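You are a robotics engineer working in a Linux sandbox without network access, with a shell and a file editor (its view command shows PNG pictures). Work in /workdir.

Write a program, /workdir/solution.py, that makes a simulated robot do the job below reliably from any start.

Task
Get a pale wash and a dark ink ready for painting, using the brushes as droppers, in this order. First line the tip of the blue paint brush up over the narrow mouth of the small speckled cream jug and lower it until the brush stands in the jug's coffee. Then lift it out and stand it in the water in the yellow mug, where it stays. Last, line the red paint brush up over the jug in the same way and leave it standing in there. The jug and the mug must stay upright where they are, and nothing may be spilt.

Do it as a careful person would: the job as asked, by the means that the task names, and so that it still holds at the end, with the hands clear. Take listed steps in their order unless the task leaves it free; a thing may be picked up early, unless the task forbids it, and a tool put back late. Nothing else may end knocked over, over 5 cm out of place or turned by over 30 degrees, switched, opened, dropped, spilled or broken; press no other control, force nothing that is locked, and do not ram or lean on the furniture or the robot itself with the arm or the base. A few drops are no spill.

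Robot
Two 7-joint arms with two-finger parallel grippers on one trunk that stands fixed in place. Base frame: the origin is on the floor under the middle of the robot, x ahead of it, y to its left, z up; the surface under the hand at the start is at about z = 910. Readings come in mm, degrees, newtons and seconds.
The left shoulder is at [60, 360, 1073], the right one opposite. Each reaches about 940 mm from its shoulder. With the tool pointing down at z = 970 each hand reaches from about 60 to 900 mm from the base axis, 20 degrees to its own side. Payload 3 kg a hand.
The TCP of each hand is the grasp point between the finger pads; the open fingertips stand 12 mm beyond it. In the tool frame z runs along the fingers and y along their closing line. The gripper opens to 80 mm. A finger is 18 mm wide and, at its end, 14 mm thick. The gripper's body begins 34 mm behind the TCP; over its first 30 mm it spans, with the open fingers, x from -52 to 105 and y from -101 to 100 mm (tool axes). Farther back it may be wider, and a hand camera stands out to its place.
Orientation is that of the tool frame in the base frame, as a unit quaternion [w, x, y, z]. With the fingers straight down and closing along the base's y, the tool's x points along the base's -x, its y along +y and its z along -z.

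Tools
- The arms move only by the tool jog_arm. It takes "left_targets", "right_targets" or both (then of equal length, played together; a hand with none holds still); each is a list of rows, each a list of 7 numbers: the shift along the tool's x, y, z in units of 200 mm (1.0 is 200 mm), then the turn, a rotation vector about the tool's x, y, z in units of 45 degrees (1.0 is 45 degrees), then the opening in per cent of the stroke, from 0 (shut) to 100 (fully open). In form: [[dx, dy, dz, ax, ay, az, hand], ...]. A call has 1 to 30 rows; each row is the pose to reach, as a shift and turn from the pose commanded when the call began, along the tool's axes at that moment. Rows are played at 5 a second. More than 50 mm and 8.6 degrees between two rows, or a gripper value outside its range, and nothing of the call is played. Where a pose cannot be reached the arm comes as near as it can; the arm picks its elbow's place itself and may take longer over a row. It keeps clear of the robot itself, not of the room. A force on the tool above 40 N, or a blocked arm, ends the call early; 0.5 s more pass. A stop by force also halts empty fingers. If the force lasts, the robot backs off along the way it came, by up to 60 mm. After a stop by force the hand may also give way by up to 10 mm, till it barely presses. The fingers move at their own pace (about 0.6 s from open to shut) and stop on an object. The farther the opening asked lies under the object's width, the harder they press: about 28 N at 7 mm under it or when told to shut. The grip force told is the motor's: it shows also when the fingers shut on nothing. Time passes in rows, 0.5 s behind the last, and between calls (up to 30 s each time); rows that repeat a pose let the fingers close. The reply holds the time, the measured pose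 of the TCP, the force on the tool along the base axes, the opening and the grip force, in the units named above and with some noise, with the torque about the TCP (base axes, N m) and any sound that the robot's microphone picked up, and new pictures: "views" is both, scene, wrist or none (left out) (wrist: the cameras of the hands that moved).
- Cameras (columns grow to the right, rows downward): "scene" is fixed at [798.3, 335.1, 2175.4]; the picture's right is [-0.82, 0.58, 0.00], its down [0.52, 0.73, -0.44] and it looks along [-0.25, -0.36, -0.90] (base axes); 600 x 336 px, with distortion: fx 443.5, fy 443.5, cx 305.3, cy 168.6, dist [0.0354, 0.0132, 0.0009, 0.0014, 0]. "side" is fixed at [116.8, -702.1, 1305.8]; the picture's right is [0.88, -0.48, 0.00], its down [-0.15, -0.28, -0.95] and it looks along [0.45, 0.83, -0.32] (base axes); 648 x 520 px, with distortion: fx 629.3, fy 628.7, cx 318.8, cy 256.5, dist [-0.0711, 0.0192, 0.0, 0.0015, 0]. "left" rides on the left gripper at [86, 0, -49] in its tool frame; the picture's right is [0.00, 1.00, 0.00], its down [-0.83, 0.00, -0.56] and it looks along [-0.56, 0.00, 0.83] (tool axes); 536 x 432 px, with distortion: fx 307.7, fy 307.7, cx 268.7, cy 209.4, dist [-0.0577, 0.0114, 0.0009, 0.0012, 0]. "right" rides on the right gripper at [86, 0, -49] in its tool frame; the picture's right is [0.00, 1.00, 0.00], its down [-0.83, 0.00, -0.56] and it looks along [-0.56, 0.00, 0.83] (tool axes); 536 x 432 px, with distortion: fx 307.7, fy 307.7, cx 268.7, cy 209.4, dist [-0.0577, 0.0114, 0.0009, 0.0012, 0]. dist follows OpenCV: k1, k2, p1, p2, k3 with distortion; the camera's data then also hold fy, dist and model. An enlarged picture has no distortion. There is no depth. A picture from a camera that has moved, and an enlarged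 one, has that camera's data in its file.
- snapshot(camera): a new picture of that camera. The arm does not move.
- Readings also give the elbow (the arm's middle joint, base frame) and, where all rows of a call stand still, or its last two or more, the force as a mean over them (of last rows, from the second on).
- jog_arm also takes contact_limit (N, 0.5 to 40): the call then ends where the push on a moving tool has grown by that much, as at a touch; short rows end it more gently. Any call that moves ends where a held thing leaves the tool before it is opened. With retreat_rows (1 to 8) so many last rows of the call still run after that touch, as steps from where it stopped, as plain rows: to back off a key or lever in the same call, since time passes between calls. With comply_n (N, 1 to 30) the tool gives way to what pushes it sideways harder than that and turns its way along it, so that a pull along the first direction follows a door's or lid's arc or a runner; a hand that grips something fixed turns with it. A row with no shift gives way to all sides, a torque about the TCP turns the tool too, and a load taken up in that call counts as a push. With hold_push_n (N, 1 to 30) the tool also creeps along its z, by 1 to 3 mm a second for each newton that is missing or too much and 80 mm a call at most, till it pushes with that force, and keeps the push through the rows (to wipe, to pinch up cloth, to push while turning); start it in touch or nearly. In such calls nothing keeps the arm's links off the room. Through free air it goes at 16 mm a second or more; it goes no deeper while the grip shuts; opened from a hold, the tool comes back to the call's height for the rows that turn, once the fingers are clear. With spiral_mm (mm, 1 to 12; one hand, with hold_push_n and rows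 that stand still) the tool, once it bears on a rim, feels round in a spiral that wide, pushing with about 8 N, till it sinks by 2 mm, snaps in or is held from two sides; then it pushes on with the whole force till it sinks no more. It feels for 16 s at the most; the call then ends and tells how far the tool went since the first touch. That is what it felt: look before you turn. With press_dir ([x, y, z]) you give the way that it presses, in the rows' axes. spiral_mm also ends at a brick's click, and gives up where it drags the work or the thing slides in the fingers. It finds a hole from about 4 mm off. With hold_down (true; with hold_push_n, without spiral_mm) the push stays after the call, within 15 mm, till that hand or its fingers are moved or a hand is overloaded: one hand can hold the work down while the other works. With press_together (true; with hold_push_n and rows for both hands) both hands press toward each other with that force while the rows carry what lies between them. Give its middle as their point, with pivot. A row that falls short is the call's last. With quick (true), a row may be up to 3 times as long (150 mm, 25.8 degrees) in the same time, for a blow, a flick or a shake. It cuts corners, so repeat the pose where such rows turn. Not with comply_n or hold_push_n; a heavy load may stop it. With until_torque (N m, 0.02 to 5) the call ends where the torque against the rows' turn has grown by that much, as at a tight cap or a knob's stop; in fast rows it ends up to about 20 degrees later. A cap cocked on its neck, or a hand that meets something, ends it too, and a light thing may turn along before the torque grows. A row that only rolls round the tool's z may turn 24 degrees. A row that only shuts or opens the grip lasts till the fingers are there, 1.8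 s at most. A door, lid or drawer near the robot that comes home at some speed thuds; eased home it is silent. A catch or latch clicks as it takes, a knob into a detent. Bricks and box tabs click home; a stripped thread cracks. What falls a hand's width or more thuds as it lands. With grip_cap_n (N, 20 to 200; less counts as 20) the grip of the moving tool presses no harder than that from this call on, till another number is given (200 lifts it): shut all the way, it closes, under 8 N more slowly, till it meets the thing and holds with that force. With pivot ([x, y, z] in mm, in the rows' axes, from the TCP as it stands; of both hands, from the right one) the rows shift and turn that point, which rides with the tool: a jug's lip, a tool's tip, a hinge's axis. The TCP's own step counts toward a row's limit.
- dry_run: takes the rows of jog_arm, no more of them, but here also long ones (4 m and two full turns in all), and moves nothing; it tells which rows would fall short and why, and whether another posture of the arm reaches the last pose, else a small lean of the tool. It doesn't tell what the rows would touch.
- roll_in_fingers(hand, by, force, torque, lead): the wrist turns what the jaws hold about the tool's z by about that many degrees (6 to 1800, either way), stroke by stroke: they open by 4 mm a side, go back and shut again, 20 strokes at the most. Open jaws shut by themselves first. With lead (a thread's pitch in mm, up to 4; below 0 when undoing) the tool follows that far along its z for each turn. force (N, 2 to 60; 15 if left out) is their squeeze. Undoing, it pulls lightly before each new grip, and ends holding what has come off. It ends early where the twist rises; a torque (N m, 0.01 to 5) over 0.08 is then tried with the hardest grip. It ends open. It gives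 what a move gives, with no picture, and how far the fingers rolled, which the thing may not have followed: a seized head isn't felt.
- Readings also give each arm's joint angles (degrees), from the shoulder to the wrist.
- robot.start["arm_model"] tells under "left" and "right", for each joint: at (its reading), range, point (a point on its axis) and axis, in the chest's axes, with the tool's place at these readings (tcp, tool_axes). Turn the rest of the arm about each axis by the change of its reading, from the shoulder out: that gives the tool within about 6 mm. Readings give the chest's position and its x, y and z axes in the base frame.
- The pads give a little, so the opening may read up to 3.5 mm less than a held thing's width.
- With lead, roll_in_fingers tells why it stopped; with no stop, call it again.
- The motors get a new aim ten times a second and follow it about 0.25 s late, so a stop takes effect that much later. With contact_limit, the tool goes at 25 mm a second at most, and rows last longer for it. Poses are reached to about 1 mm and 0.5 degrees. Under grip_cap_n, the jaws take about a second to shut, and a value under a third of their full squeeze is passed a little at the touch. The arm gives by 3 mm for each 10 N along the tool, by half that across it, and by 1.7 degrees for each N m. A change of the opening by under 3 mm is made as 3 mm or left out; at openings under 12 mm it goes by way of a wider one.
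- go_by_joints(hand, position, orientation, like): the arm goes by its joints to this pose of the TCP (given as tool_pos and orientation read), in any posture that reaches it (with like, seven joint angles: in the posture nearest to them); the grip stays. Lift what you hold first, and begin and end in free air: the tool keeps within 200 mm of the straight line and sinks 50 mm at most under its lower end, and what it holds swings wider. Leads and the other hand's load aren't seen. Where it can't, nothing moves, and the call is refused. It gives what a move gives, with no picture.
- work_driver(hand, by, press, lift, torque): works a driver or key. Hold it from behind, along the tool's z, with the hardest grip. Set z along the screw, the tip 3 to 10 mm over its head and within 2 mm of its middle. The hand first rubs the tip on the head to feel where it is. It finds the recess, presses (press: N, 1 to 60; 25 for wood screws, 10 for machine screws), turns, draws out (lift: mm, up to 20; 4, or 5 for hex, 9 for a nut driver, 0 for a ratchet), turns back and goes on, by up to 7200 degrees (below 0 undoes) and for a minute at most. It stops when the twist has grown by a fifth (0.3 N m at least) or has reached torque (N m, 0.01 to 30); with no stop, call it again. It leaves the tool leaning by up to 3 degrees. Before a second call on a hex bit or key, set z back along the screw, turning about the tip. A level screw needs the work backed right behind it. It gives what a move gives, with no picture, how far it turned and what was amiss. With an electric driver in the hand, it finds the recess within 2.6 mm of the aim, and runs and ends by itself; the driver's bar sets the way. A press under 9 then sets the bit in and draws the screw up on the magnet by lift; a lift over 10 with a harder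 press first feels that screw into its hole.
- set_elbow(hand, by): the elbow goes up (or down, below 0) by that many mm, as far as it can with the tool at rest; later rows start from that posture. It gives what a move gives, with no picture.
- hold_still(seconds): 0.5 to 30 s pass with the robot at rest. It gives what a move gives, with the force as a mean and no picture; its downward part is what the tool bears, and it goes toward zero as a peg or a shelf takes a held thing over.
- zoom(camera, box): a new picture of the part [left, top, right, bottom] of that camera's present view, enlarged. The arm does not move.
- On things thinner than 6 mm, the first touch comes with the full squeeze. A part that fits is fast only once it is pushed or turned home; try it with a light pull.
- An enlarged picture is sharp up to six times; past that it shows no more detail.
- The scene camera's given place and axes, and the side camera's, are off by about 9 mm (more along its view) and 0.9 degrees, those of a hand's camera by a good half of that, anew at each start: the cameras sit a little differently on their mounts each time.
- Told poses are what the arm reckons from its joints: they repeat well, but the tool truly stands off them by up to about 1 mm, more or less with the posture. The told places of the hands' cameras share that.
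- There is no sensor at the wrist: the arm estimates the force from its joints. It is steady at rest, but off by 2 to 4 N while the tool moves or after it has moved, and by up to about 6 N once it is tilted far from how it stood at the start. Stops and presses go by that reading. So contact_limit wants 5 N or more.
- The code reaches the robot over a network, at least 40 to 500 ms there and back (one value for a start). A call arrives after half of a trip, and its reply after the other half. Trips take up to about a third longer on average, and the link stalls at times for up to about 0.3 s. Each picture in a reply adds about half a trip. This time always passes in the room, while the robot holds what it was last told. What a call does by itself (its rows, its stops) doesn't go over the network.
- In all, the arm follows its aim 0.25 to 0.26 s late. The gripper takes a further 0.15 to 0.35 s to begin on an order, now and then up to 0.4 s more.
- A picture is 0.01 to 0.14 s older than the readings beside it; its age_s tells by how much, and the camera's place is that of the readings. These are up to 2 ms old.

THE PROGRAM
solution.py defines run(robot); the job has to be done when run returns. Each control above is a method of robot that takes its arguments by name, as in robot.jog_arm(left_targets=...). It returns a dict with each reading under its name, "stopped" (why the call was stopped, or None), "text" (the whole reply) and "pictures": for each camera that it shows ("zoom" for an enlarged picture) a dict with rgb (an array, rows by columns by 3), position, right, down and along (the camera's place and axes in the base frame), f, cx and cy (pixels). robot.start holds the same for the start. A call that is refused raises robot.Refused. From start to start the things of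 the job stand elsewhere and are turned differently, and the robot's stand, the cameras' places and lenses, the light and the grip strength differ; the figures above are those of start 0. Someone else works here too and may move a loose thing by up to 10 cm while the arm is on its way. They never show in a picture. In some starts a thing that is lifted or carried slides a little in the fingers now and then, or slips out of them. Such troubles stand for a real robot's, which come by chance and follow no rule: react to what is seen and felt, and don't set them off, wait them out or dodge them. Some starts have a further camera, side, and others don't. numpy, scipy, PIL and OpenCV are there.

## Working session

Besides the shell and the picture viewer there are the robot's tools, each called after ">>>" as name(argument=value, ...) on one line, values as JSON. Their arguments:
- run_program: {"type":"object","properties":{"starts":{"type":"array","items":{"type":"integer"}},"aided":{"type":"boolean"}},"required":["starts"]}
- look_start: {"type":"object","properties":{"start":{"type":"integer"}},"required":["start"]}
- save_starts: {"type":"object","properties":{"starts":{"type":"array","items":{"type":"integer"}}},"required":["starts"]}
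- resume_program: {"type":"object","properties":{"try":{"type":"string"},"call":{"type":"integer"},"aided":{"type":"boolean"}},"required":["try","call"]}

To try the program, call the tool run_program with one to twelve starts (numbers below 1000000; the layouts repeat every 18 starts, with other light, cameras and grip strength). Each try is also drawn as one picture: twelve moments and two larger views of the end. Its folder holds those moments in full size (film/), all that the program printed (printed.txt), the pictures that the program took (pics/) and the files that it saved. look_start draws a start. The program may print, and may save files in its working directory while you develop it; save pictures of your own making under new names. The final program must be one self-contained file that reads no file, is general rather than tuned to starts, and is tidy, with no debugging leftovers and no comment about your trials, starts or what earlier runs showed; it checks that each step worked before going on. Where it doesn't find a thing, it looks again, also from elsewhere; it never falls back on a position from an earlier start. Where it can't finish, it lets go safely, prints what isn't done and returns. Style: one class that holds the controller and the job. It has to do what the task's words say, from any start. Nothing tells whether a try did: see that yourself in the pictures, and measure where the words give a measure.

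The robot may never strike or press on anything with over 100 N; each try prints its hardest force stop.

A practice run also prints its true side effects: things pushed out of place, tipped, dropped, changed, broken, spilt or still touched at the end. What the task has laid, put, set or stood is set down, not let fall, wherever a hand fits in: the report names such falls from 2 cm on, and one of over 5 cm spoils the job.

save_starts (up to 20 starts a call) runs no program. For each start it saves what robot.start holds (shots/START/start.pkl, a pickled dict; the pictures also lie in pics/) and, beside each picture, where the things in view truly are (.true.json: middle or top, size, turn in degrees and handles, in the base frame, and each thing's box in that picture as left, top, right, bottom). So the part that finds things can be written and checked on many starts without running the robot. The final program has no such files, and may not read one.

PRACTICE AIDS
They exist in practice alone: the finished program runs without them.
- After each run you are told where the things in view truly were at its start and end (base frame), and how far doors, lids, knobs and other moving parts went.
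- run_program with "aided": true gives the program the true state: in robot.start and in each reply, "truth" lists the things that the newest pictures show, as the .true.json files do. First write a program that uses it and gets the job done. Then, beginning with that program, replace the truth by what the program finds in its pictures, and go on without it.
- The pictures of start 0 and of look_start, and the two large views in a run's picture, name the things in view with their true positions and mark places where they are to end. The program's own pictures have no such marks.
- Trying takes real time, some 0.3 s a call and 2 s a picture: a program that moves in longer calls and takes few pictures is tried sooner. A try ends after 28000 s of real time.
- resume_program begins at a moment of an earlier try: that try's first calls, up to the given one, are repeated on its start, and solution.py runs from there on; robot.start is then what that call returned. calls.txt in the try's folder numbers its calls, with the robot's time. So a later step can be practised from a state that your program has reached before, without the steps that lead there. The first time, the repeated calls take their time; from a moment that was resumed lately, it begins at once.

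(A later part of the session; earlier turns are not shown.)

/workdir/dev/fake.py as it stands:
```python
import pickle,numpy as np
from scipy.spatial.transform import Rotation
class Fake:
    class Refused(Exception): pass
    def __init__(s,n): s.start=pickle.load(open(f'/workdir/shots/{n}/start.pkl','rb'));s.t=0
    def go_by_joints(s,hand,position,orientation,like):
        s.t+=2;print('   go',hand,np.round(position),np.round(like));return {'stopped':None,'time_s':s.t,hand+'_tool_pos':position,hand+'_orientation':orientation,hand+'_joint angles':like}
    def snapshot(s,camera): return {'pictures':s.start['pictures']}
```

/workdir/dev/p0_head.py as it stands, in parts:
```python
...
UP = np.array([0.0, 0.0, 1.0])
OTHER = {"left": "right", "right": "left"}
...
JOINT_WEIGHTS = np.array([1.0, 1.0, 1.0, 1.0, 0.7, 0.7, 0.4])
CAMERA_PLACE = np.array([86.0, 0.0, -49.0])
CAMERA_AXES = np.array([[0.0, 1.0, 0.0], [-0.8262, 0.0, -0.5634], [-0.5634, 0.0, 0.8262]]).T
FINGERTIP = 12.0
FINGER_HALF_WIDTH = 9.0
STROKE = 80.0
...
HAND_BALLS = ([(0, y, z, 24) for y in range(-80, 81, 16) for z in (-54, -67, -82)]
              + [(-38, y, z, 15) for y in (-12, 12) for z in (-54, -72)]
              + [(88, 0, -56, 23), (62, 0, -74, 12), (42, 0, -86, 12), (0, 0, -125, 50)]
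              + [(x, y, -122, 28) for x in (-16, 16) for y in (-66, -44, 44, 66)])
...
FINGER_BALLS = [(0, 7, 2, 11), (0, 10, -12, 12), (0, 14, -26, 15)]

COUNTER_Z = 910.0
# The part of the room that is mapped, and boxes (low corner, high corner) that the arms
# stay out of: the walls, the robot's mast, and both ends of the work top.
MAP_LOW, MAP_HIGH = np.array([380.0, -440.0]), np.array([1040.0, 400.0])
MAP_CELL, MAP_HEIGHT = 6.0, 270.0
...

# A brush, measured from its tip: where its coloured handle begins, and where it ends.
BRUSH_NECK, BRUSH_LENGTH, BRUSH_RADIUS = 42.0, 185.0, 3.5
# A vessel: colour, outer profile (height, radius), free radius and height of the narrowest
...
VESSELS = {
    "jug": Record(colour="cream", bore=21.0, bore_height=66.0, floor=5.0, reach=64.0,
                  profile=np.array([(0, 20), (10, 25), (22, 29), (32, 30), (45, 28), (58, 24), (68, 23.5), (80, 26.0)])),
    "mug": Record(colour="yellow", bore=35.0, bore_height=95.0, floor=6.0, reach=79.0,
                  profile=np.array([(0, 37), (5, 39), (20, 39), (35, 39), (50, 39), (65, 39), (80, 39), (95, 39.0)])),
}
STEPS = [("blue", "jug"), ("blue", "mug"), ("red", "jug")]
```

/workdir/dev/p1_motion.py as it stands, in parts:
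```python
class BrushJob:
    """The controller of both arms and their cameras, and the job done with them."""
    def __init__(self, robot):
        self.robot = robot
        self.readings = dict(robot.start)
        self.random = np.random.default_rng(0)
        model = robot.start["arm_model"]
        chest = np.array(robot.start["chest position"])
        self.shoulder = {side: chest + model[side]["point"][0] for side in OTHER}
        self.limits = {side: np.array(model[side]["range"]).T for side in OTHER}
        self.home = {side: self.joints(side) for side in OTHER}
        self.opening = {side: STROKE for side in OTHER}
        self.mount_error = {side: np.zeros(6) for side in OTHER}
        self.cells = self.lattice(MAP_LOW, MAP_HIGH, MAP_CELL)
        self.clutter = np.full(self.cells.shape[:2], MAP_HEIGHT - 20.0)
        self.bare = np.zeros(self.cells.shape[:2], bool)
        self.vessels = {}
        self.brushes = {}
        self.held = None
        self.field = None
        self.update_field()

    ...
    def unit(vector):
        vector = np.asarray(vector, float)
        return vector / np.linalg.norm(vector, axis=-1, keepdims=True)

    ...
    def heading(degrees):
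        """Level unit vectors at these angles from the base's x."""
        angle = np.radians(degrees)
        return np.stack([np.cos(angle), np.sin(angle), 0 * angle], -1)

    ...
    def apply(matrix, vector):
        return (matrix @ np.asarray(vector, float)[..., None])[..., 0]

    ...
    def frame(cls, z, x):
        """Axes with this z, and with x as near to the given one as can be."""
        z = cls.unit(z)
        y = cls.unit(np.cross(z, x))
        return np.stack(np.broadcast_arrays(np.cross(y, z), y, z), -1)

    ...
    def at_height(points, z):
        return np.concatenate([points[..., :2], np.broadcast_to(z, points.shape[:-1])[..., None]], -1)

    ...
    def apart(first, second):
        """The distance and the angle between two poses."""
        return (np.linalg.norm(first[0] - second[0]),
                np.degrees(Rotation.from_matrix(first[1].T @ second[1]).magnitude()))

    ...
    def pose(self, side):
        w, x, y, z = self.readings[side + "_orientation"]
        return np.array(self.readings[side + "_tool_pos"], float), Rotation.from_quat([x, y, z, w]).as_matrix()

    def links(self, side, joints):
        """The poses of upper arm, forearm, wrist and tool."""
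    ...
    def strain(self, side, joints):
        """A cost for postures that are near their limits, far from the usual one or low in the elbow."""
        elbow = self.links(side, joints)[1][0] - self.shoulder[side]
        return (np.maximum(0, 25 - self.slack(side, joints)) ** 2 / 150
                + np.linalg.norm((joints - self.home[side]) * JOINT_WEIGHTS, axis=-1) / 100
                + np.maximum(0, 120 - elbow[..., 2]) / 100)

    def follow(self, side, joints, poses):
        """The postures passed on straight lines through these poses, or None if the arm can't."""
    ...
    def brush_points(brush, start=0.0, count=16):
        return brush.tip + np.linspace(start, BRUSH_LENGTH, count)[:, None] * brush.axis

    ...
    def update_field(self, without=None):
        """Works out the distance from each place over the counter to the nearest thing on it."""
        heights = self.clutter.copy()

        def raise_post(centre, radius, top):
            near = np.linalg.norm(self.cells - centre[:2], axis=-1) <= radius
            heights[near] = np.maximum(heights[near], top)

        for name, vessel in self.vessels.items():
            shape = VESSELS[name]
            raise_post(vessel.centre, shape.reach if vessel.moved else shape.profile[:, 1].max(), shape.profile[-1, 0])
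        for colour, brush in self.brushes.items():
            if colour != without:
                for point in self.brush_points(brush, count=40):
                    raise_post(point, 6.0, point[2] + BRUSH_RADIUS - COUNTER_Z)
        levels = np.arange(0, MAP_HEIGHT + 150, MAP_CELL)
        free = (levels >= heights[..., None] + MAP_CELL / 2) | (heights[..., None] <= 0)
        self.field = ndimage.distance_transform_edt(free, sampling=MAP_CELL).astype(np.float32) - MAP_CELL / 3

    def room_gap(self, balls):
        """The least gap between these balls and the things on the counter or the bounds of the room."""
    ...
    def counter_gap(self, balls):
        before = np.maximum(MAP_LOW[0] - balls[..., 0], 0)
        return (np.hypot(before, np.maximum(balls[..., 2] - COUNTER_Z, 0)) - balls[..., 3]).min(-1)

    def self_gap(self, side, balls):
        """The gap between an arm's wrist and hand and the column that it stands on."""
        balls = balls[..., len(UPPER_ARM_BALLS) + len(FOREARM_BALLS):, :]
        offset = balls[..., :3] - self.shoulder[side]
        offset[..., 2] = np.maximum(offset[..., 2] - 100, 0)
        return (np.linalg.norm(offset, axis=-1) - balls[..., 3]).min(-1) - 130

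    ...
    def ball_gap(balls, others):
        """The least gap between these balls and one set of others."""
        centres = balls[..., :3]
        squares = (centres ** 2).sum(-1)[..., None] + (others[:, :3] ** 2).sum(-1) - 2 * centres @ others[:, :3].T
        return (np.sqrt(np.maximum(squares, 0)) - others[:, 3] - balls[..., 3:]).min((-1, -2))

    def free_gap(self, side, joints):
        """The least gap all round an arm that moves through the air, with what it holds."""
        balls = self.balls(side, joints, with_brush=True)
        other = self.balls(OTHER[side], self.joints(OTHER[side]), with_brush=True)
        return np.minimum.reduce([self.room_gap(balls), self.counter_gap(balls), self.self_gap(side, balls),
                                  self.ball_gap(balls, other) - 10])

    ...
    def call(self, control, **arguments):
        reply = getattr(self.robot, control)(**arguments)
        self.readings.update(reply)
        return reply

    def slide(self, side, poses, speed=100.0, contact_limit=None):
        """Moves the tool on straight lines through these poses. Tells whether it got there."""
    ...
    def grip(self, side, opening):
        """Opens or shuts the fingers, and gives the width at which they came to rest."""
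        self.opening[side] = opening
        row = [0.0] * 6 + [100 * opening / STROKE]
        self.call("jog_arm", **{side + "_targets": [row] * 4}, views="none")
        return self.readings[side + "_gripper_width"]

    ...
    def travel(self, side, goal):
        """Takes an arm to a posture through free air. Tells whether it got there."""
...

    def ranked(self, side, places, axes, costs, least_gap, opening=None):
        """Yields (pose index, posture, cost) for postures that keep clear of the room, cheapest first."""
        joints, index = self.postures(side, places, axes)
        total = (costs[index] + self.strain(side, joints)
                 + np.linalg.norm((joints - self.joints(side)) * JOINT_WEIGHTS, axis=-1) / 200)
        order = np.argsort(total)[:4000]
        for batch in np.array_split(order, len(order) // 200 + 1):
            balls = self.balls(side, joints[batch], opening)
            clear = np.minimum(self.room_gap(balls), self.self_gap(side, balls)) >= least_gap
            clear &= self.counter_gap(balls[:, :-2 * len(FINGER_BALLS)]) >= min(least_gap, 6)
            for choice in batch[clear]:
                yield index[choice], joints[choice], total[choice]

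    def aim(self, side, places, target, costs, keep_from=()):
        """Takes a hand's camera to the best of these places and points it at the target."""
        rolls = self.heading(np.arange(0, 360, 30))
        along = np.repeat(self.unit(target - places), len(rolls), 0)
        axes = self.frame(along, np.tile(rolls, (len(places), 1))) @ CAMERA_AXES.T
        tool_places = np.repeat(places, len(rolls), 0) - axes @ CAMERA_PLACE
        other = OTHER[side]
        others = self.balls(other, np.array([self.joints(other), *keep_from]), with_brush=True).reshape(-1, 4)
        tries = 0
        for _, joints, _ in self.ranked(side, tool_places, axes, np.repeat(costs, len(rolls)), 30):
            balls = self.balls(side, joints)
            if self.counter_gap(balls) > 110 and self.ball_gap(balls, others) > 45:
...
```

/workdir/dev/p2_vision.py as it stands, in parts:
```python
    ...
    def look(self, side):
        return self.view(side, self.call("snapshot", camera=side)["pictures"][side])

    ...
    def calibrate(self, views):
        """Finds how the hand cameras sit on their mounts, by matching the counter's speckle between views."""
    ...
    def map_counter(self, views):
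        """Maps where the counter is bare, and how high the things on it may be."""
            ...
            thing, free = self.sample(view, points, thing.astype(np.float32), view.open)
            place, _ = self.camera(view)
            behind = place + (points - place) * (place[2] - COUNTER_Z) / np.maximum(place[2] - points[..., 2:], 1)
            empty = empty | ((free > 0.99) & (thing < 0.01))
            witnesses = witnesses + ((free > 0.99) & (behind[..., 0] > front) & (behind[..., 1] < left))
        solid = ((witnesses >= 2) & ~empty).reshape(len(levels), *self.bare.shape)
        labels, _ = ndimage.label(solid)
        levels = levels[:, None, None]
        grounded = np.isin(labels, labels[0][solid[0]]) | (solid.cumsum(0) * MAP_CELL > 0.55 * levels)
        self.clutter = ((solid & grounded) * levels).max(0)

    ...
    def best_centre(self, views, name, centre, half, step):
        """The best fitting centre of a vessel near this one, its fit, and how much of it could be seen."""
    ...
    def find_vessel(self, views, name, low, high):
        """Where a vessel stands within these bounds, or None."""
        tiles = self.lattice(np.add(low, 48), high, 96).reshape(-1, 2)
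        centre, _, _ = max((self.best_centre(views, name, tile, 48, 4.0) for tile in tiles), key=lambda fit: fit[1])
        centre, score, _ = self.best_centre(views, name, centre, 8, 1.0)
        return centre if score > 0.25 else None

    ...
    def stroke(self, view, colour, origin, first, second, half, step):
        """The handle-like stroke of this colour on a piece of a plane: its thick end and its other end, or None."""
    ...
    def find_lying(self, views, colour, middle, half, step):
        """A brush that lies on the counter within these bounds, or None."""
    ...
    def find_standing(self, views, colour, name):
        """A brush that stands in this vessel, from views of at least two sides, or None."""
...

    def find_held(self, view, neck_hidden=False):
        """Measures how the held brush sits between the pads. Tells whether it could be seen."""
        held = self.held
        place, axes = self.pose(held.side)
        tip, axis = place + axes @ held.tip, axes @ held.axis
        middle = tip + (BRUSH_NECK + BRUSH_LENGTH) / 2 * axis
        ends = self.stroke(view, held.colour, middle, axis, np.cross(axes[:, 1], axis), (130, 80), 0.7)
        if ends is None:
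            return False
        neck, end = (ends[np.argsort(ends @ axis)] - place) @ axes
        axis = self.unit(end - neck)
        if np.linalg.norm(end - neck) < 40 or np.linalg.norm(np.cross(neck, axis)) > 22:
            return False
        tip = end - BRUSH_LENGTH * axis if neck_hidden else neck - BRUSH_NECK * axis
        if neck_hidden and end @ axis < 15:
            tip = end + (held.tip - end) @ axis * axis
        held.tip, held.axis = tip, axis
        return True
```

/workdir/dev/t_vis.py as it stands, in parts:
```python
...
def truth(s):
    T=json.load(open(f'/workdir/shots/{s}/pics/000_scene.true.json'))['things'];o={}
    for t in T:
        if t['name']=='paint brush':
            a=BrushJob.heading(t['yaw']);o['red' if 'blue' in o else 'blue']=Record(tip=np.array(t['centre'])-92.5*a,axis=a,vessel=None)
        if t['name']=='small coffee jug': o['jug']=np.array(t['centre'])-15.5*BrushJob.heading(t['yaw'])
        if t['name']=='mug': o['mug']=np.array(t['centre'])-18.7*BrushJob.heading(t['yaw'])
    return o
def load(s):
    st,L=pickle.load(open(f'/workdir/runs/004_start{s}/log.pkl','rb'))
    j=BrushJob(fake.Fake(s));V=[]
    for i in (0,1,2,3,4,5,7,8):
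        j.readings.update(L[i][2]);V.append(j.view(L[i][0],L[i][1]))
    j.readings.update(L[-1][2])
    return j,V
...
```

View /tmp/a.png

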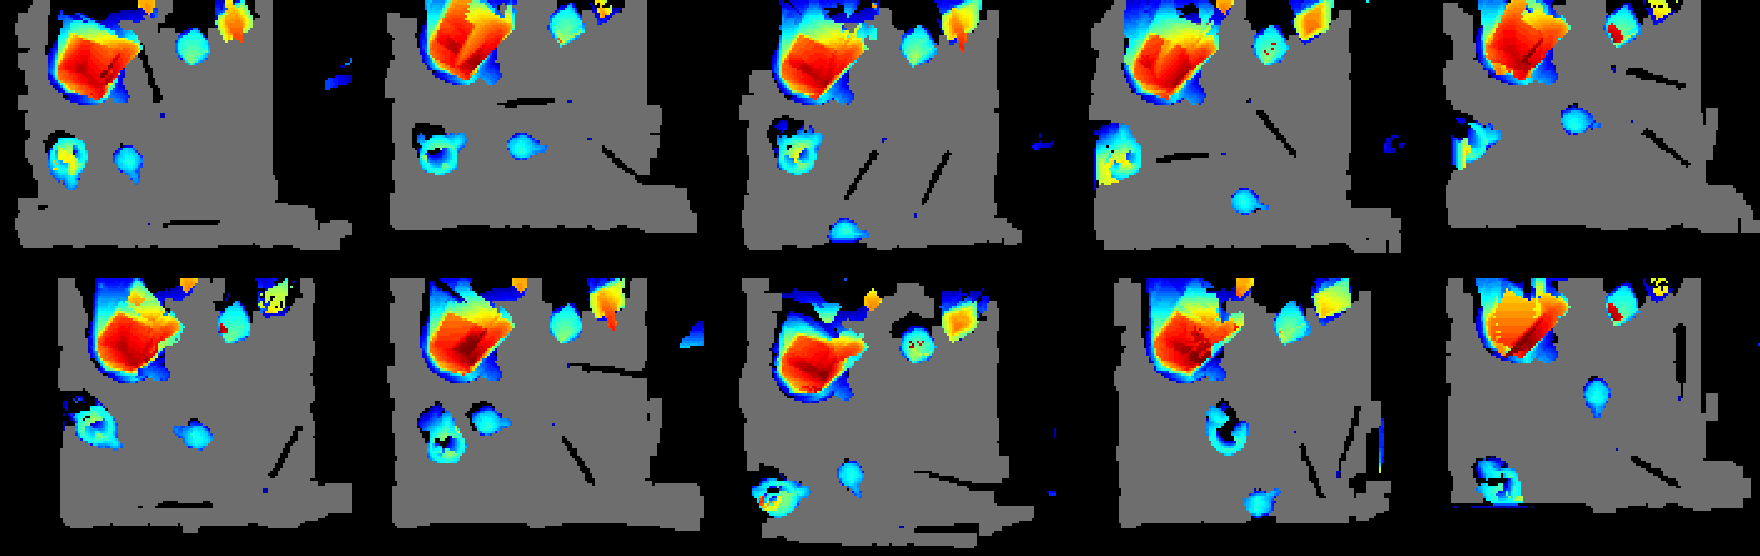

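```bash
cd /workdir/dev && python - <<'E'
s=open('p2_vision.py').read()
s=s.replace("| (solid.cumsum(0) * MAP_CELL > 0.55 * levels)","| ((solid.cumsum(0) * MAP_CELL > 0.55 * levels) & (levels < 190))")
old=s[s.index("    def find_held("):]
new='''    def find_held(self, view):
        """Measures how the held brush sits between the pads. Tells whether it could be seen."""
        held = self.held
        place, axes = self.pose(held.side)
        tip, axis = place + axes @ held.tip, axes @ held.axis
        middle = tip + (BRUSH_NECK + BRUSH_LENGTH) / 2 * axis
        ends = self.stroke(view, held.colour, middle, axis, np.cross(axes[:, 1], axis), (130, 90), 0.7)
        if ends is None:
            return False
        neck, end = (ends[np.argsort(ends @ axis)] - place) @ axes
        axis = self.unit(end - neck)
        if np.linalg.norm(end - neck) < 35 or np.linalg.norm(np.cross(neck, axis)) > 25 or neck @ axis > -20:
            return False
        held.tip, held.axis = neck - BRUSH_NECK * axis, axis
        return True

'''
open('p2_vision.py','w').write(s.replace(old,new))

s=open('p1_motion.py').read()
s=s.replace("""        return np.minimum.reduce([self.room_gap(balls), self.counter_gap(balls), self.self_gap(side, balls),
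                                  self.ball_gap(balls, other) - 10])""","""        return np.minimum.reduce([self.room_gap(balls), self.counter_gap(balls) - SAFE_HEIGHT,
                                  self.self_gap(side, balls), self.ball_gap(balls, other) - 10])

    def work_gap(self, side, joints, opening):
        \"\"\"The least gap round an arm at work, whose fingers may come down to the counter.\"\"\"
        balls = self.balls(side, joints, opening)
        other = self.balls(OTHER[side], self.joints(OTHER[side]))
        return np.minimum.reduce([self.room_gap(balls), self.self_gap(side, balls), self.ball_gap(balls, other) - 10,
                                  2 * self.counter_gap(balls[..., :-2 * len(FINGER_BALLS), :])])""")
old=s[s.index("    def ranked("):]
new='''    def ranked(self, side, places, axes, costs, least_gap, opening=None):
        """Yields (pose index, posture, cost) for postures that keep clear of the room, cheapest first."""
        joints, index = self.postures(side, places, axes)
        total = (costs[index] + self.strain(side, joints)
                 + np.linalg.norm((joints - self.joints(side)) * JOINT_WEIGHTS, axis=-1) / 200)
        order = np.argsort(total)[:4000]
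        for first in range(0, len(order), 200):
            batch = order[first:first + 200]
            for choice in batch[self.work_gap(side, joints[batch], opening) >= least_gap]:
                yield index[choice], joints[choice], total[choice]

    def aim(self, side, places, target, costs, keep_from=()):
        """Takes a hand's camera to the best of these places and points it at the target."""
        rolls = self.heading(np.arange(0, 360, 30))
        along = np.repeat(self.unit(target - places), len(rolls), 0)
        axes = self.frame(along, np.tile(rolls, (len(places), 1))) @ CAMERA_AXES.T
        tool_places = np.repeat(places, len(rolls), 0) - axes @ CAMERA_PLACE
        other = OTHER[side]
        others = self.balls(other, np.array([self.joints(other), *keep_from]), STROKE, with_brush=True).reshape(-1, 4)
        fit = (joints for _, joints, _ in self.ranked(side, tool_places, axes, np.repeat(costs, len(rolls)), 30)
               if self.free_gap(side, joints) > 20 and self.ball_gap(self.balls(side, joints), others) > 40)
        return any(self.travel(side, joints) for joints in itertools.islice(fit, 0, 12, 4))

'''
s=s.replace(old,new)
open('p1_motion.py','w').write(s)

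s=open('p0_head.py').read()
s=s.replace('''COUNTER_Z = 910.0
''','''COUNTER_Z = 910.0
# Whatever travels stays this far over the counter, above any vessel that may have been moved.
SAFE_HEIGHT = 100.0
''')
s=s.replace('''
# A brush, measured''','''# Where the left hand's camera looks from, and at what; mirrored for the right hand.
PARKING = np.array([(560, 380, 1360), (680, -20, COUNTER_Z)])
LOOKOUTS = np.array([[(780, 200, 1350), (720, -20, COUNTER_Z)], [(560, 20, 1380), (700, 60, COUNTER_Z)],
                     [(420, 210, 1320), (680, 120, COUNTER_Z)]])

# A brush, measured''')
s=s.replace('''STEPS = [("blue", "jug"), ("blue", "mug"), ("red", "jug")]
''','''STEPS = [("blue", "jug"), ("blue", "mug"), ("red", "jug")]
# The fingers' opening round a brush, and the gaps that a plan should keep, the best first.
BRUSH_OPENING = 34.0
PLAN_GAPS = (18.0, 10.0, 4.0)
ATTEMPTS = 8
''')
open('p0_head.py','w').write(s)
E
cat > p3_job.py <<'E'
    # --------------------------------------------------------------- the survey

    def go_to_lookout(self, side, lookout, jitter=0.0):
        mirror = np.array([1, 1 if side == "left" else -1, 1])
        shifts = np.array(list(itertools.product((0, -50), (0, 50), (0, -50, 50))), float)
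        places = lookout[0] + shifts + self.random.uniform(-jitter, jitter, 3)
        return self.aim(side, places * mirror, lookout[1] * mirror, np.linalg.norm(shifts, axis=1) / 40)

    def park(self):
        """Takes both hands out of the way, to where their cameras overlook the counter."""
        away = [side for side in OTHER if not np.allclose(self.joints(side), self.parked.get(side, 999), atol=1)]
        away.sort(key=lambda side: -self.pose(side)[0][2])
        for side in away * 2:
            if side in away and self.go_to_lookout(side, PARKING):
                self.parked[side] = self.joints(side)
                away.remove(side)

    def survey(self, jitter):
        """Looks over the counter from all lookouts, and finds the vessels, the brushes and what else stands there."""
        self.park()
        views = [self.look(side) for side in OTHER]
        for side in OTHER:
            views += [self.look(side) for lookout in LOOKOUTS if self.go_to_lookout(side, lookout, jitter)]
            self.park()
        self.calibrate(views)
        self.map_counter(views)
        self.vessels, self.brushes = {}, {}
        for name, shape in VESSELS.items():
            centre = self.find_vessel(views, name, MAP_LOW, MAP_HIGH)
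            if centre is not None:
                off_axis, height = np.linalg.norm(self.cells - centre[:2], axis=-1), shape.profile[-1, 0]
                self.clutter[(off_axis < shape.reach + 6) & (self.clutter > height) & (self.clutter < height + 110)] = height
                mapped = (self.clutter[off_axis < shape.profile[:, 1].max()] > 20).mean() > 0.5
                self.vessels[name] = Record(centre=centre, mapped=mapped)
        for colour in {colour for colour, _ in STEPS} - {self.held and self.held.colour}:
            brush = self.find_lying(views, colour, (MAP_LOW + MAP_HIGH) / 2, (MAP_HIGH - MAP_LOW) / 2, 1.5)
            for name in self.vessels:
                brush = brush or self.find_standing(views, colour, name)
            if brush:
                self.brushes[colour] = brush
                near = np.linalg.norm(self.cells[..., None, :] - self.brush_points(brush)[:, :2], axis=-1).min(-1) < 18
                self.clutter[near & (self.clutter <= 30) & (brush.vessel is None)] = 0
        self.update_field()

    def vessels_in_place(self, views, needed=None):
        """Tells whether the needed vessel shows where it was found, and no vessel shows elsewhere."""
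        for name, vessel in self.vessels.items():
            centre, score, _ = self.best_centre(views, name, vessel.centre, 12, 1.0)
            if score > 0.22 and np.linalg.norm(centre - vessel.centre) < 9:
                if name == needed:
                    vessel.centre = (vessel.centre + centre) / 2
            elif name == needed:
                return False
            else:
                centre = self.find_vessel(views, name, vessel.centre[:2] - 144, vessel.centre[:2] + 144)
                if centre is not None and 15 < np.linalg.norm(centre - vessel.centre) < 125:
                    return False
        return True

    def watch(self, side, name, postures):
        """Takes a hand's camera to where it sees a vessel, and the other hand at work there, from the side."""
        other, centre = OTHER[side], self.vessels[name].centre
        bearing, slope, distance = (grid.ravel() for grid in np.meshgrid(
            np.arange(0, 360, 12.0), np.radians([28, 36, 44]), [270.0, 340.0, 410.0]))
        ways = np.cos(slope)[:, None] * self.heading(bearing) + np.sin(slope)[:, None] * UP
        places = centre + 120 * UP + distance[:, None] * ways
        square = np.abs(ways @ self.pose(other)[1][:, 1])
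        hidden = np.zeros(len(places))
        worker = self.balls(other, postures[[0, len(postures) // 2]]).reshape(-1, 4)
        for height in (45, 100, 170):
            sight = np.linspace(centre + height * UP + 70 * ways, places, 14, axis=1)
            sight = np.concatenate([sight, np.full(sight.shape[:2] + (1,), 8.0)], -1)
            hidden += np.minimum(self.room_gap(sight), self.ball_gap(sight, worker)) < 0
        costs = 6 * (1 - square) + distance / 150 + 3 * hidden + self.random.uniform(0, 0.7, len(places))
        usable = square > 0.4
        return self.aim(side, places[usable], centre + 120 * UP, costs[usable], postures)

    # ------------------------------------------------------------------- plans

    def pose_for(self, hold, tip, axis, facing):
        """The tool's pose that puts a held brush's tip here and its shaft along this axis, the fingers facing this way."""
        axes = self.frame(axis, facing) @ self.frame(hold.axis, UP).T
        return tip - self.apply(axes, hold.tip), axes

    @staticmethod
    def fingertip_depth(down):
        """How far the fingertips reach beyond the TCP in this direction, given in the tool's axes."""
        return FINGERTIP * down[..., 2] + FINGER_HALF_WIDTH * np.abs(down[..., 0])

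    def holds(self, lying):
        """The ways to hold a brush, as its tip and axis in the tool's frame."""
        pitches, reaches = (range(-40, 41, 10), range(60, 151, 10)) if lying else (range(10, 51, 10), (130, 140, 150))
        for sign, pitch, reach in itertools.product((1, -1), pitches, reaches):
            cos, sin = np.cos(np.radians(pitch)), np.sin(np.radians(pitch))
            axis, ahead = np.array([sign * cos, 0, -sin]), np.array([sign * sin, 0, cos])
            depth = self.fingertip_depth(ahead) + 0.5 - BRUSH_RADIUS if lying else 2.0
            hold = Record(tip=depth * ahead - reach * axis, axis=axis,
                          cost=((reach - (115 if lying else 138)) / 22) ** 2 + ((pitch - 20) / 30) ** 2)
            if self.ball_gap(np.c_[self.brush_points(hold), np.full(16, 3.0)], np.array(HAND_BALLS, float)) > 4:
                yield hold

    def grasp_poses(self, hold, brush, facing):
        """The poses on the way to a brush, and those that lift it."""
        place, axes = grasp = self.pose_for(hold, brush.tip, brush.axis, facing)
        if brush.vessel is None:
            above = place + (SAFE_HEIGHT + 25) * UP, axes
            return [above, (place + 8 * UP, axes), grasp], [above]
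        behind = place - 65 * axes[:, 2]
        centre = self.vessels[brush.vessel].centre
        upright = Rotation.align_vectors([UP], [brush.axis])[0].apply(axes[:, 2])
        lift = [self.pose_for(hold, centre + height * UP, UP, upright) for height in (32, SAFE_HEIGHT + 28)]
        return [(behind + 50 * UP, axes), (behind, axes), grasp], lift

    def stand_poses(self, hold, name, facing):
        """The poses that line a brush up, dip it, lower it and lean it on the rim, and those that leave it there."""
        shape, centre = VESSELS[name], self.vessels[name].centre
        heights = (SAFE_HEIGHT + 28, shape.profile[-1, 0] - 15, shape.floor + 10)
        way_in = [self.pose_for(hold, centre + height * UP, UP, facing) for height in heights]
        leaning = (shape.bore_height - shape.floor) * UP + (shape.bore - BRUSH_RADIUS - 4) * facing
        place, axes = self.pose_for(hold, centre + (shape.floor + 1.5) * UP, leaning, facing)
        behind = place - 65 * self.unit(axes[:, 2] - max(axes[2, 2], 0) * UP)
        return way_in + [(place, axes)], [(behind, axes), (behind + 50 * UP, axes)]

    def clear_path(self, side, joints, poses, least_gap):
        """The postures on straight lines through these poses, or None if they can't be had with this gap."""
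        path = self.follow(side, joints, poses)
        return path if path is not None and self.work_gap(side, path, BRUSH_OPENING).min() >= least_gap else None

    def plan_motion(self, side, motions, costs, least_gap):
        """The best of these motions (way in, way out) that this arm can make, with its postures; or None."""
        places, axes = (np.array(part) for part in zip(*(way_in[-1] for way_in, _ in motions)))
        tried = []
        for index, joints, cost in self.ranked(side, places, axes, costs, least_gap, BRUSH_OPENING):
            if any(np.abs(joints - earlier).max() < 15 for earlier in tried):
                continue
            tried.append(joints)
            way_in, way_out = motions[index]
            inward = self.clear_path(side, joints, way_in[-2::-1], least_gap)
            outward = None if inward is None else self.clear_path(side, joints, way_out, least_gap)
            if outward is not None:
                postures = np.concatenate([inward[::-1], outward])
                return Record(side=side, index=index, postures=postures, cost=cost + self.strain(side, postures).max())
            if len(tried) == 10:
                break
        return None

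    def plan_stand(self, side, hold, name, least_gap):
        facings = self.heading(np.arange(0, 360, 15))
        motions = [self.stand_poses(hold, name, facing) for facing in facings]
        plan = self.plan_motion(side, motions, np.zeros(len(facings)), least_gap)
        if plan:
            plan.facing = facings[plan.index]
        return plan

    def in_sight(self, pose, points):
        """Tells whether the camera of a hand in this pose has these points in its picture."""
        seen = ((points - pose[0]) @ pose[1] - CAMERA_PLACE) @ CAMERA_AXES
        return (np.abs(seen[:, :2]) < 0.62 * seen[:, 2:]).all()

    def plan_grasp(self, brush, name, least_gap):
        """The best grasp of a brush from which it can be stood in this vessel (with no vessel: from which it can be lifted)."""
        lying = brush.vessel is None
        facings = [-UP] if lying else self.heading(np.arange(0, 360, 20)) @ self.frame(brush.axis, [1, 0, 0]).T
        handle = self.brush_points(brush, BRUSH_NECK, 2)
        plans = []
        for side in OTHER:
            options = [(hold, facing, self.grasp_poses(hold, brush, facing))
                       for hold, facing in itertools.product(self.holds(lying), facings)]
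            options = [option for option in options if not lying or self.in_sight(option[2][0][0], handle)]
            while options:
                plan = self.plan_motion(side, [motion for _, _, motion in options],
                                        np.array([hold.cost for hold, _, _ in options]), least_gap)
                if plan is None or sum(other.side == side for other in plans) == 3:
                    break
                plan.hold, plan.facing, _ = options[plan.index]
                options = [option for option in options if option[0] is not plan.hold]
                sequel = self.plan_stand(side, plan.hold, name, least_gap) if name else Record(cost=0)
                if sequel:
                    plan.cost += sequel.cost + self.random.uniform(0, 0.5)
                    plans.append(plan)
        return min(plans, key=lambda plan: plan.cost, default=None)

    def plan_lay(self, least_gap):
        """The best way to lay the held brush on a bare, roomy part of the counter."""
        held = self.held
        room = ndimage.distance_transform_edt(self.bare & (self.field[..., 0] > 0), sampling=MAP_CELL)
        for slope in np.radians([0, 15, 30]):
            spots = []
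            for middle, way in itertools.product(self.cells[::6, ::6].reshape(-1, 2), self.heading(np.arange(0, 360, 30))):
                points = middle + np.linspace(-0.5, 0.5, 7)[:, None] * BRUSH_LENGTH * way[:2]
                gap = ndimage.map_coordinates(room, ((points - MAP_LOW) / MAP_CELL).T, order=1).min()
                if gap > 30:
                    spots.append((-min(gap, 130) / 15 + abs(middle[0] - 620) / 60, points[0], way))
            spots = sorted(spots, key=lambda spot: spot[0])[:60]
            motions = []
            for _, tip, way in spots:
                axis = np.cos(slope) * way + np.sin(slope) * UP
                place, axes = self.pose_for(held, np.append(tip, COUNTER_Z + BRUSH_RADIUS), axis, -UP)
                place[2] = max(place[2], COUNTER_Z + self.fingertip_depth(-axes[2])) + 1
                above = place + (SAFE_HEIGHT + 25) * UP, axes
                motions.append(([above, (place + 8 * UP, axes), (place, axes)], [above]))
            plan = motions and self.plan_motion(held.side, motions, np.array([spot[0] for spot in spots]), least_gap)
            if plan:
                plan.way_in, plan.way_out = motions[plan.index]
                return plan
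        return None

    @staticmethod
    def roomiest(planner):
        """The plan made with the widest gap that allows one."""
        return next(filter(None, map(planner, PLAN_GAPS)), None)

    # ----------------------------------------------------------------- the job

    def holding(self):
        """Tells whether a brush is between the fingers, and forgets one that has slipped out."""
        if self.held and self.call("hold_still", seconds=0.5)[self.held.side + "_gripper_width"] < 1.5:
            print(f"The {self.held.colour} brush is not in the fingers.")
            self.grip(self.held.side, BRUSH_OPENING)
            self.held = None
        return self.held is not None

    def take(self, colour, name):
        """Takes a brush up from the counter or out of a vessel. Tells whether it is in the hand."""
        brush = self.brushes[colour]
        self.update_field(without=colour)
        plan = (self.roomiest(lambda gap: self.plan_grasp(brush, name, gap))
                or self.roomiest(lambda gap: self.plan_grasp(brush, None, gap)))
        self.update_field()
        if plan is None:
            print(f"No hand can get at the {colour} brush.")
            return False
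        side = plan.side
        self.grip(side, BRUSH_OPENING)
        if not self.travel(side, plan.postures[0]):
            return False
        if brush.vessel:
            self.watch(OTHER[side], brush.vessel, plan.postures)
        views = [self.look(side), self.look(OTHER[side])]
        if not self.vessels_in_place(views, brush.vessel):
            print("A vessel is not where it was.")
            return False
        middle = brush.tip + (BRUSH_NECK + BRUSH_LENGTH) / 2 * brush.axis
        seen = (self.find_standing(views, colour, brush.vessel) if brush.vessel else
                self.find_lying(views[:1], colour, middle, (110, 110), 0.8)
                or self.find_lying(views[1:], colour, middle, (110, 110), 1.5))
        if seen is None or np.linalg.norm(self.brush_points(seen) - self.brush_points(brush), axis=1).max() > 12:
            print(f"The {colour} brush is not where it was.")
            return False
        way_in, way_out = self.grasp_poses(plan.hold, seen, plan.facing)
        arrived = (self.slide(side, way_in[:2], speed=80, contact_limit=10)
                   and self.slide(side, way_in[2:], speed=25 if brush.vessel else 10, contact_limit=7))
        if not arrived or self.grip(side, 0) < 1.5:
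            print(f"The fingers missed the {colour} brush.")
            self.grip(side, BRUSH_OPENING)
            self.slide(side, way_in[1::-1] if arrived else way_in[:1])
            return False
        self.held = Record(side=side, colour=colour, tip=plan.hold.tip, axis=plan.hold.axis)
        del self.brushes[colour]
        self.update_field()
        if not self.slide(side, way_out, speed=60):
            self.holding()
            self.slide(side, way_out[-1:], speed=60)
        return self.holding()

    def line_up(self, name, facing, stage):
        """Brings the held brush to a stage of its way into a vessel, and corrects it by what the cameras see."""
        side = self.held.side
        for _ in range(5):
            way_in, way_out = self.stand_poses(self.held, name, facing)
            if self.clear_path(side, self.joints(side), way_in[stage:] + way_out, 0.0) is None:
                return False
            if not self.slide(side, [way_in[stage]], speed=25, contact_limit=7):
                return False
            views = [self.look(OTHER[side])]
            if not (self.holding() and self.vessels_in_place(views, name) and self.find_held(views[0])):
                return False
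            distance, angle = self.apart(self.pose(side), self.stand_poses(self.held, name, facing)[0][stage])
            if distance < 3 and angle < 2:
                return True
        return False

    def stand(self, name):
        """Stands the held brush in a vessel and lets go. Tells whether it is seen to stand there."""
        side, colour = self.held.side, self.held.colour
        self.park(OTHER[side])
        plan = self.roomiest(lambda gap: self.plan_stand(side, self.held, name, gap))
        if plan is None:
            self.lay_down()
            return False
        if not (self.travel(side, plan.postures[0]) and self.watch(OTHER[side], name, plan.postures)):
            return False
        lined_up = self.line_up(name, plan.facing, 0) and self.line_up(name, plan.facing, 1)
        if lined_up and self.held:
            way_in, way_out = self.stand_poses(self.held, name, plan.facing)
            lined_up = self.slide(side, way_in[2:3], speed=25, contact_limit=6)
        if not lined_up:
            print(f"The {colour} brush could not be lined up with the {name}.")
            place, axes = self.pose(side)
            self.slide(side, [(self.at_height(place, max(place[2], self.links(side, plan.postures[0])[3][0][2])), axes)])
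            return False
        self.slide(side, way_in[3:], speed=20, contact_limit=6)
        self.held = None
        self.grip(side, BRUSH_OPENING)
        self.slide(side, way_out, speed=60)
        brush = self.find_standing([self.look(side), self.look(OTHER[side])], colour, name)
        self.brushes[colour] = brush or Record(tip=self.vessels[name].centre, axis=UP, vessel=None)
        self.update_field()
        return brush is not None

    def lay_down(self):
        """Lays the held brush on a free part of the counter."""
        side = self.held.side
        plan = self.roomiest(self.plan_lay)
        if plan and self.travel(side, plan.postures[0]):
            if self.slide(side, plan.way_in[:2], speed=80, contact_limit=10):
                self.slide(side, plan.way_in[2:], speed=10, contact_limit=7)
            self.held = None
            self.grip(side, BRUSH_OPENING)
            self.slide(side, plan.way_out)

    def do_step(self, colour, name):
        """Stands a brush in a vessel, looking round afresh after each mishap. Tells whether it is done."""
        for attempt in range(ATTEMPTS):
            if attempt or not self.vessels:
                self.survey(jitter=40.0 if attempt else 0.0)
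            if len(self.vessels) < len(VESSELS) or not (self.holding() or colour in self.brushes):
                continue
            if not self.held:
                self.park()
            if (self.held or self.take(colour, name)) and self.stand(name):
                return True
        return False

    def run(self):
        steps = list(STEPS)
        while steps and self.do_step(*steps[0]):
            print("The {} brush stands in the {}.".format(*steps.pop(0)))
        if self.holding():
            self.lay_down()
        self.park()
        for colour, name in steps:
            print(f"Not done: standing the {colour} brush in the {name}.")


def run(robot):
    BrushJob(robot).run()
E
python - <<'E'
s=open('/workdir/dev/p3_job.py').read()
s=s.replace('''    def park(self):
        """Takes both hands out of the way, to where their cameras overlook the counter."""
        away = [side for side in OTHER if''','''    def park(self, *sides):
        """Takes these hands, or else both, out of the way, to where their cameras overlook the counter."""
        away = [side for side in sides or OTHER if''')
open('/workdir/dev/p3_job.py','w').write(s)
s=open('/workdir/dev/p1_motion.py').read()
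s=s.replace("        self.opening = {side: STROKE for side in OTHER}\n","        self.parked = {}\n        self.opening = {side: STROKE for side in OTHER}\n")
s=s.replace("shape.reach if vessel.moved else shape.profile[:, 1].max()","shape.profile[:, 1].max() if vessel.mapped else shape.reach")
open('/workdir/dev/p1_motion.py','w').write(s)
E
cat > t_plan.py <<'E'
import sys,time
from t_vis import *
exec(''.join(open(f'/workdir/dev/{p}.py').read() for p in('p0_head','p1_motion','p2_vision','p3_job')))
import t_vis; t_vis.BrushJob=BrushJob; t_vis.Record=Record
def desc(p):
    if p is None: return None
    h=p.hold; return f"{p.side} sg{np.sign(h.axis[0]):.0f} th{np.degrees(np.arcsin(-h.axis[2])):.0f} s{-h.tip@h.axis:.0f} cost{p.cost:.1f} q{p.postures[0].round()}"
for s in map(int,sys.argv[1:]):
    j,V=load(s);T=truth(s)
    views=iter(V);j.look=lambda side:next(views);j.park=lambda *a:None;j.go_to_lookout=lambda *a:True
    j.survey(0)
    print(s,{k:v.mapped for k,v in j.vessels.items()},list(j.brushes))
    for c in('blue','red'):
        j.update_field(without=c);t=time.time()
        for name in('jug',None):
            for g in PLAN_GAPS:
                p=j.plan_grasp(j.brushes[c],name,g)
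                if p:break
            if p:break
        print('  ',c,name,g,desc(p),round(time.time()-t,1))
    b=Record(tip=j.vessels['jug'].centre+[-10,0,5],axis=j.unit([.4,0,1]),vessel='jug');j.update_field(without='blue');t=time.time()
    for g in PLAN_GAPS:
        p=j.plan_grasp(b,'mug',g)
        if p:break
    print('   standing',g,desc(p),round(time.time()-t,1))
E
timeout 550 python t_plan.py 1 2 4
```

```text
1 {'jug': np.True_, 'mug': np.True_} ['blue', 'red']
   blue jug 18.0 right sg-1 th30 s120 cost4.4 q[ 19.  -5.   8. 132.  40.  46.  90.] 0.5
   red None 10.0 left sg1 th-30 s60 cost11.8 q[  28.   44.   -2.   64.  -25.   53. -123.] 0.8
   standing 18.0 left sg1 th20 s140 cost3.9 q[ 42.  20.  -3.  93. -56.  75. -90.] 1.0
2 {'jug': np.True_, 'mug': np.True_} ['blue', 'red']
   blue None 18.0 right sg1 th-40 s70 cost10.5 q[ 8. 47. 11. 58. 33. 70. 91.] 1.4
   red jug 18.0 right sg1 th10 s130 cost4.8 q[ 15.   4.  -7. 119.   9.  50. -48.] 0.3
   standing 18.0 left sg1 th20 s140 cost3.9 q[ 40.  22.   0.  90. -55.  57. -98.] 1.1
4 {'jug': np.True_, 'mug': np.True_} ['blue', 'red']
   blue jug 10.0 right sg-1 th10 s110 cost3.9 q[  32.   23.    5.   91.  -13.   63. -104.] 10.3
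   red jug 18.0 right sg-1 th30 s120 cost3.2 q[ 7. 25.  8. 87. 16. 92. 39.] 1.5
   standing 18.0 left sg1 th30 s140 cost3.8 q[ 36.  19.  20.  89. -45. 107. -74.] 0.9
```

```bash
cd /workdir/dev && cat > dbg.py <<'E'


import pickle,time
np.set_printoptions(precision=1,suppress=True,linewidth=200)
_L=open('dbg.txt','w',buffering=1);_print=print;_P=[]
def print(*a):
    _print(*a);_L.write('## '+' '.join(map(str,a))+'\n')
def _fmt(x):
    if isinstance(x,Record):
        d={k:v for k,v in vars(x).items() if k in('tip','centre','side','vessel','cost','facing','mapped')}
        if hasattr(x,'axis'): d['axis']=(100*np.asarray(x.axis))
        if hasattr(x,'hold'): h=x.hold;d['hold']=(int(np.sign(h.axis[0])),round(np.degrees(np.arcsin(-h.axis[2]))),round(-h.tip@h.axis))
        if hasattr(x,'postures'): d['q']=x.postures[0].round()
        return '{'+' '.join(f'{k}={_fmt(v)}' for k,v in d.items())+'}'
    if isinstance(x,dict): return ' '.join(f'{k}:{_fmt(v)}' for k,v in x.items())
    if isinstance(x,(float,np.floating)): return f'{x:.2f}'
    if isinstance(x,(list,tuple)): return f'[{len(x)}]'
    if isinstance(x,np.ndarray) and x.size>8: return '[..]'
    return '' if callable(x) else str(x)
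def _wrap(name,extra=None):
    f=getattr(BrushJob,name)
    def g(self,*a,**k):
        r=f(self,*a,**k)
        _L.write(f"{self.readings['time_s']:.0f} {name}({' '.join(map(_fmt,a))}) -> {_fmt(r)} {extra(self,*a) if extra else ''}\n");return r
    setattr(BrushJob,name,g)
def _tr(self):
    out=''
    for t in self.readings.get('truth') or []:
        if isinstance(t,dict) and t.get('name') in('paint brush','small coffee jug','mug'): out+=f"\n        T {t}"
    return out
def _held(self,*a):
    h=self.held;p,R=self.pose(h.side);return f"{_fmt(h)} tip {p+R@h.tip} mid {p+R@(h.tip+92.5*h.axis)}"+_tr(self)
_wrap('survey',lambda s,*a:_fmt(s.vessels)+' '+_fmt(s.brushes)+' '+_fmt(s.mount_error))
_wrap('slide',lambda s,side,poses,*a:f"at {s.pose(side)[0]} err {poses[-1][0]-s.pose(side)[0]} F {s.readings[side+'_force']} {s.readings['stopped'] or ''}")
_wrap('find_held',_held)
_wrap('vessels_in_place',lambda s,*a:_fmt(s.vessels))
_wrap('watch',lambda s,side,*a:f"{s.pose(side)[0]}")
_wrap('travel',lambda s,*a:f"{s.readings['stopped'] or ''}")
for _n in('grip','find_lying','find_standing','take','stand','lay_down','line_up'): _wrap(_n)
_rm=BrushJob.roomiest
def _roomiest(planner):
    for g in PLAN_GAPS:
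        p=planner(g)
        if p: _L.write(f'plan gap {g} {_fmt(p)}\n');return p
    _L.write('plan none\n')
BrushJob.roomiest=staticmethod(_roomiest)
_call=BrushJob.call
def _c(self,control,**k):
    try: r=_call(self,control,**k)
    except self.robot.Refused as e:
        _L.write(f'REFUSED {control} {e}\n');raise
    if control=='snapshot':
        _P.append((k['camera'],r['pictures'][k['camera']],{a:b for a,b in self.readings.items() if a not in('pictures',)},
                   pickle.loads(pickle.dumps((self.held,self.vessels,self.brushes,self.mount_error)))));_L.write(f"   pic {len(_P)-1} {k['camera']}\n")
    elif r.get('stopped'): _L.write(f"STOP {control} {r['stopped']}\n")
    if control!='snapshot':
        for line in r['text'].splitlines():
            if 'sound' in line.lower() or 'heard' in line.lower(): _L.write(f'SOUND {line}\n')
    return r
BrushJob.call=_c
def run(robot):
    j=BrushJob(robot)
    try: j.run()
    finally:
        pickle.dump(({k:v for k,v in robot.start.items() if k!='pictures'},_P,j.clutter,j.bare),open('log.pkl','wb'))
E
cat > build.sh <<'E'
#!/bin/bash
cd /workdir/dev
cat p0_head.py p1_motion.py p2_vision.py p3_job.py $1 > ../solution.py && python -m py_compile ../solution.py && wc -l ../solution.py
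E
chmod +x build.sh && ./build.sh dbg.py
```

```text
1129 ../solution.py
```

>>> run_program(starts=[0], aided=true)

```text
start 0: the program ran to its end; ended at 390 s after 197 calls; force stops 0; side effects: none; picture: runs/005_start0/film.png
truly, at the start (base frame, mm): paint brush middle [700.0, -73.0, 913.0], turned -151.0 degrees; small coffee jug middle [529.0, -46.0, 950.0], turned -174.0 degrees; mug middle [542.0, 134.0, 957.0], turned 8.0 degrees; paint brush middle [521.0, -255.0, 913.0], turned -165.0 degrees; kettle lid middle [886.0, 144.0, 1125.0], turned to -0.0 degrees (shut 0.0, open 82.0)
truly, at the end (base frame, mm): paint brush middle [508.0, 147.0, 991.0], turned 137.0 degrees; small coffee jug middle [529.0, -46.0, 950.0], turned -174.0 degrees; mug middle [542.0, 134.0, 957.0], turned 8.0 degrees; paint brush middle [528.0, -28.0, 998.0], turned 137.0 degrees; kettle lid middle [886.0, 144.0, 1125.0], turned to -0.0 degrees (shut 0.0, open 82.0); tap spout middle [920.0, -536.0, 1182.0], turned to 0.0 degrees (shut 0.0, open 60.0)
truly, parts that move: kettle lid turns from 0 (shut) to 82 (open) degrees: -0 at the start, -0 to -0 on the way, -0 at the end; tap spout turns from 0 (shut) to 60 (open) degrees: 0 at the start, 0 to 0 on the way, 0 at the end; kettle switch turns from 0 (shut) to 14 (open) degrees: 0 at the start, 0 to 0 on the way, 0 at the end; top sink unit drawer slides from 0 (shut) to 475 (open) mm: 0 at the start, 0 to 0 on the way, 0 at the end; second sink unit drawer slides from 0 (shut) to 475 (open) mm: 0 at the start, 0 to 0 on the way, 0 at the end; desk fan vanes turns from 0 (shut) to 180 (open) degrees: 0 at the start, 0 to 0 on the way, 0 at the end
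The blue brush stands in the jug.
The blue brush stands in the mug.
The red brush is not in the fingers.
The red brush stands in the jug.
```

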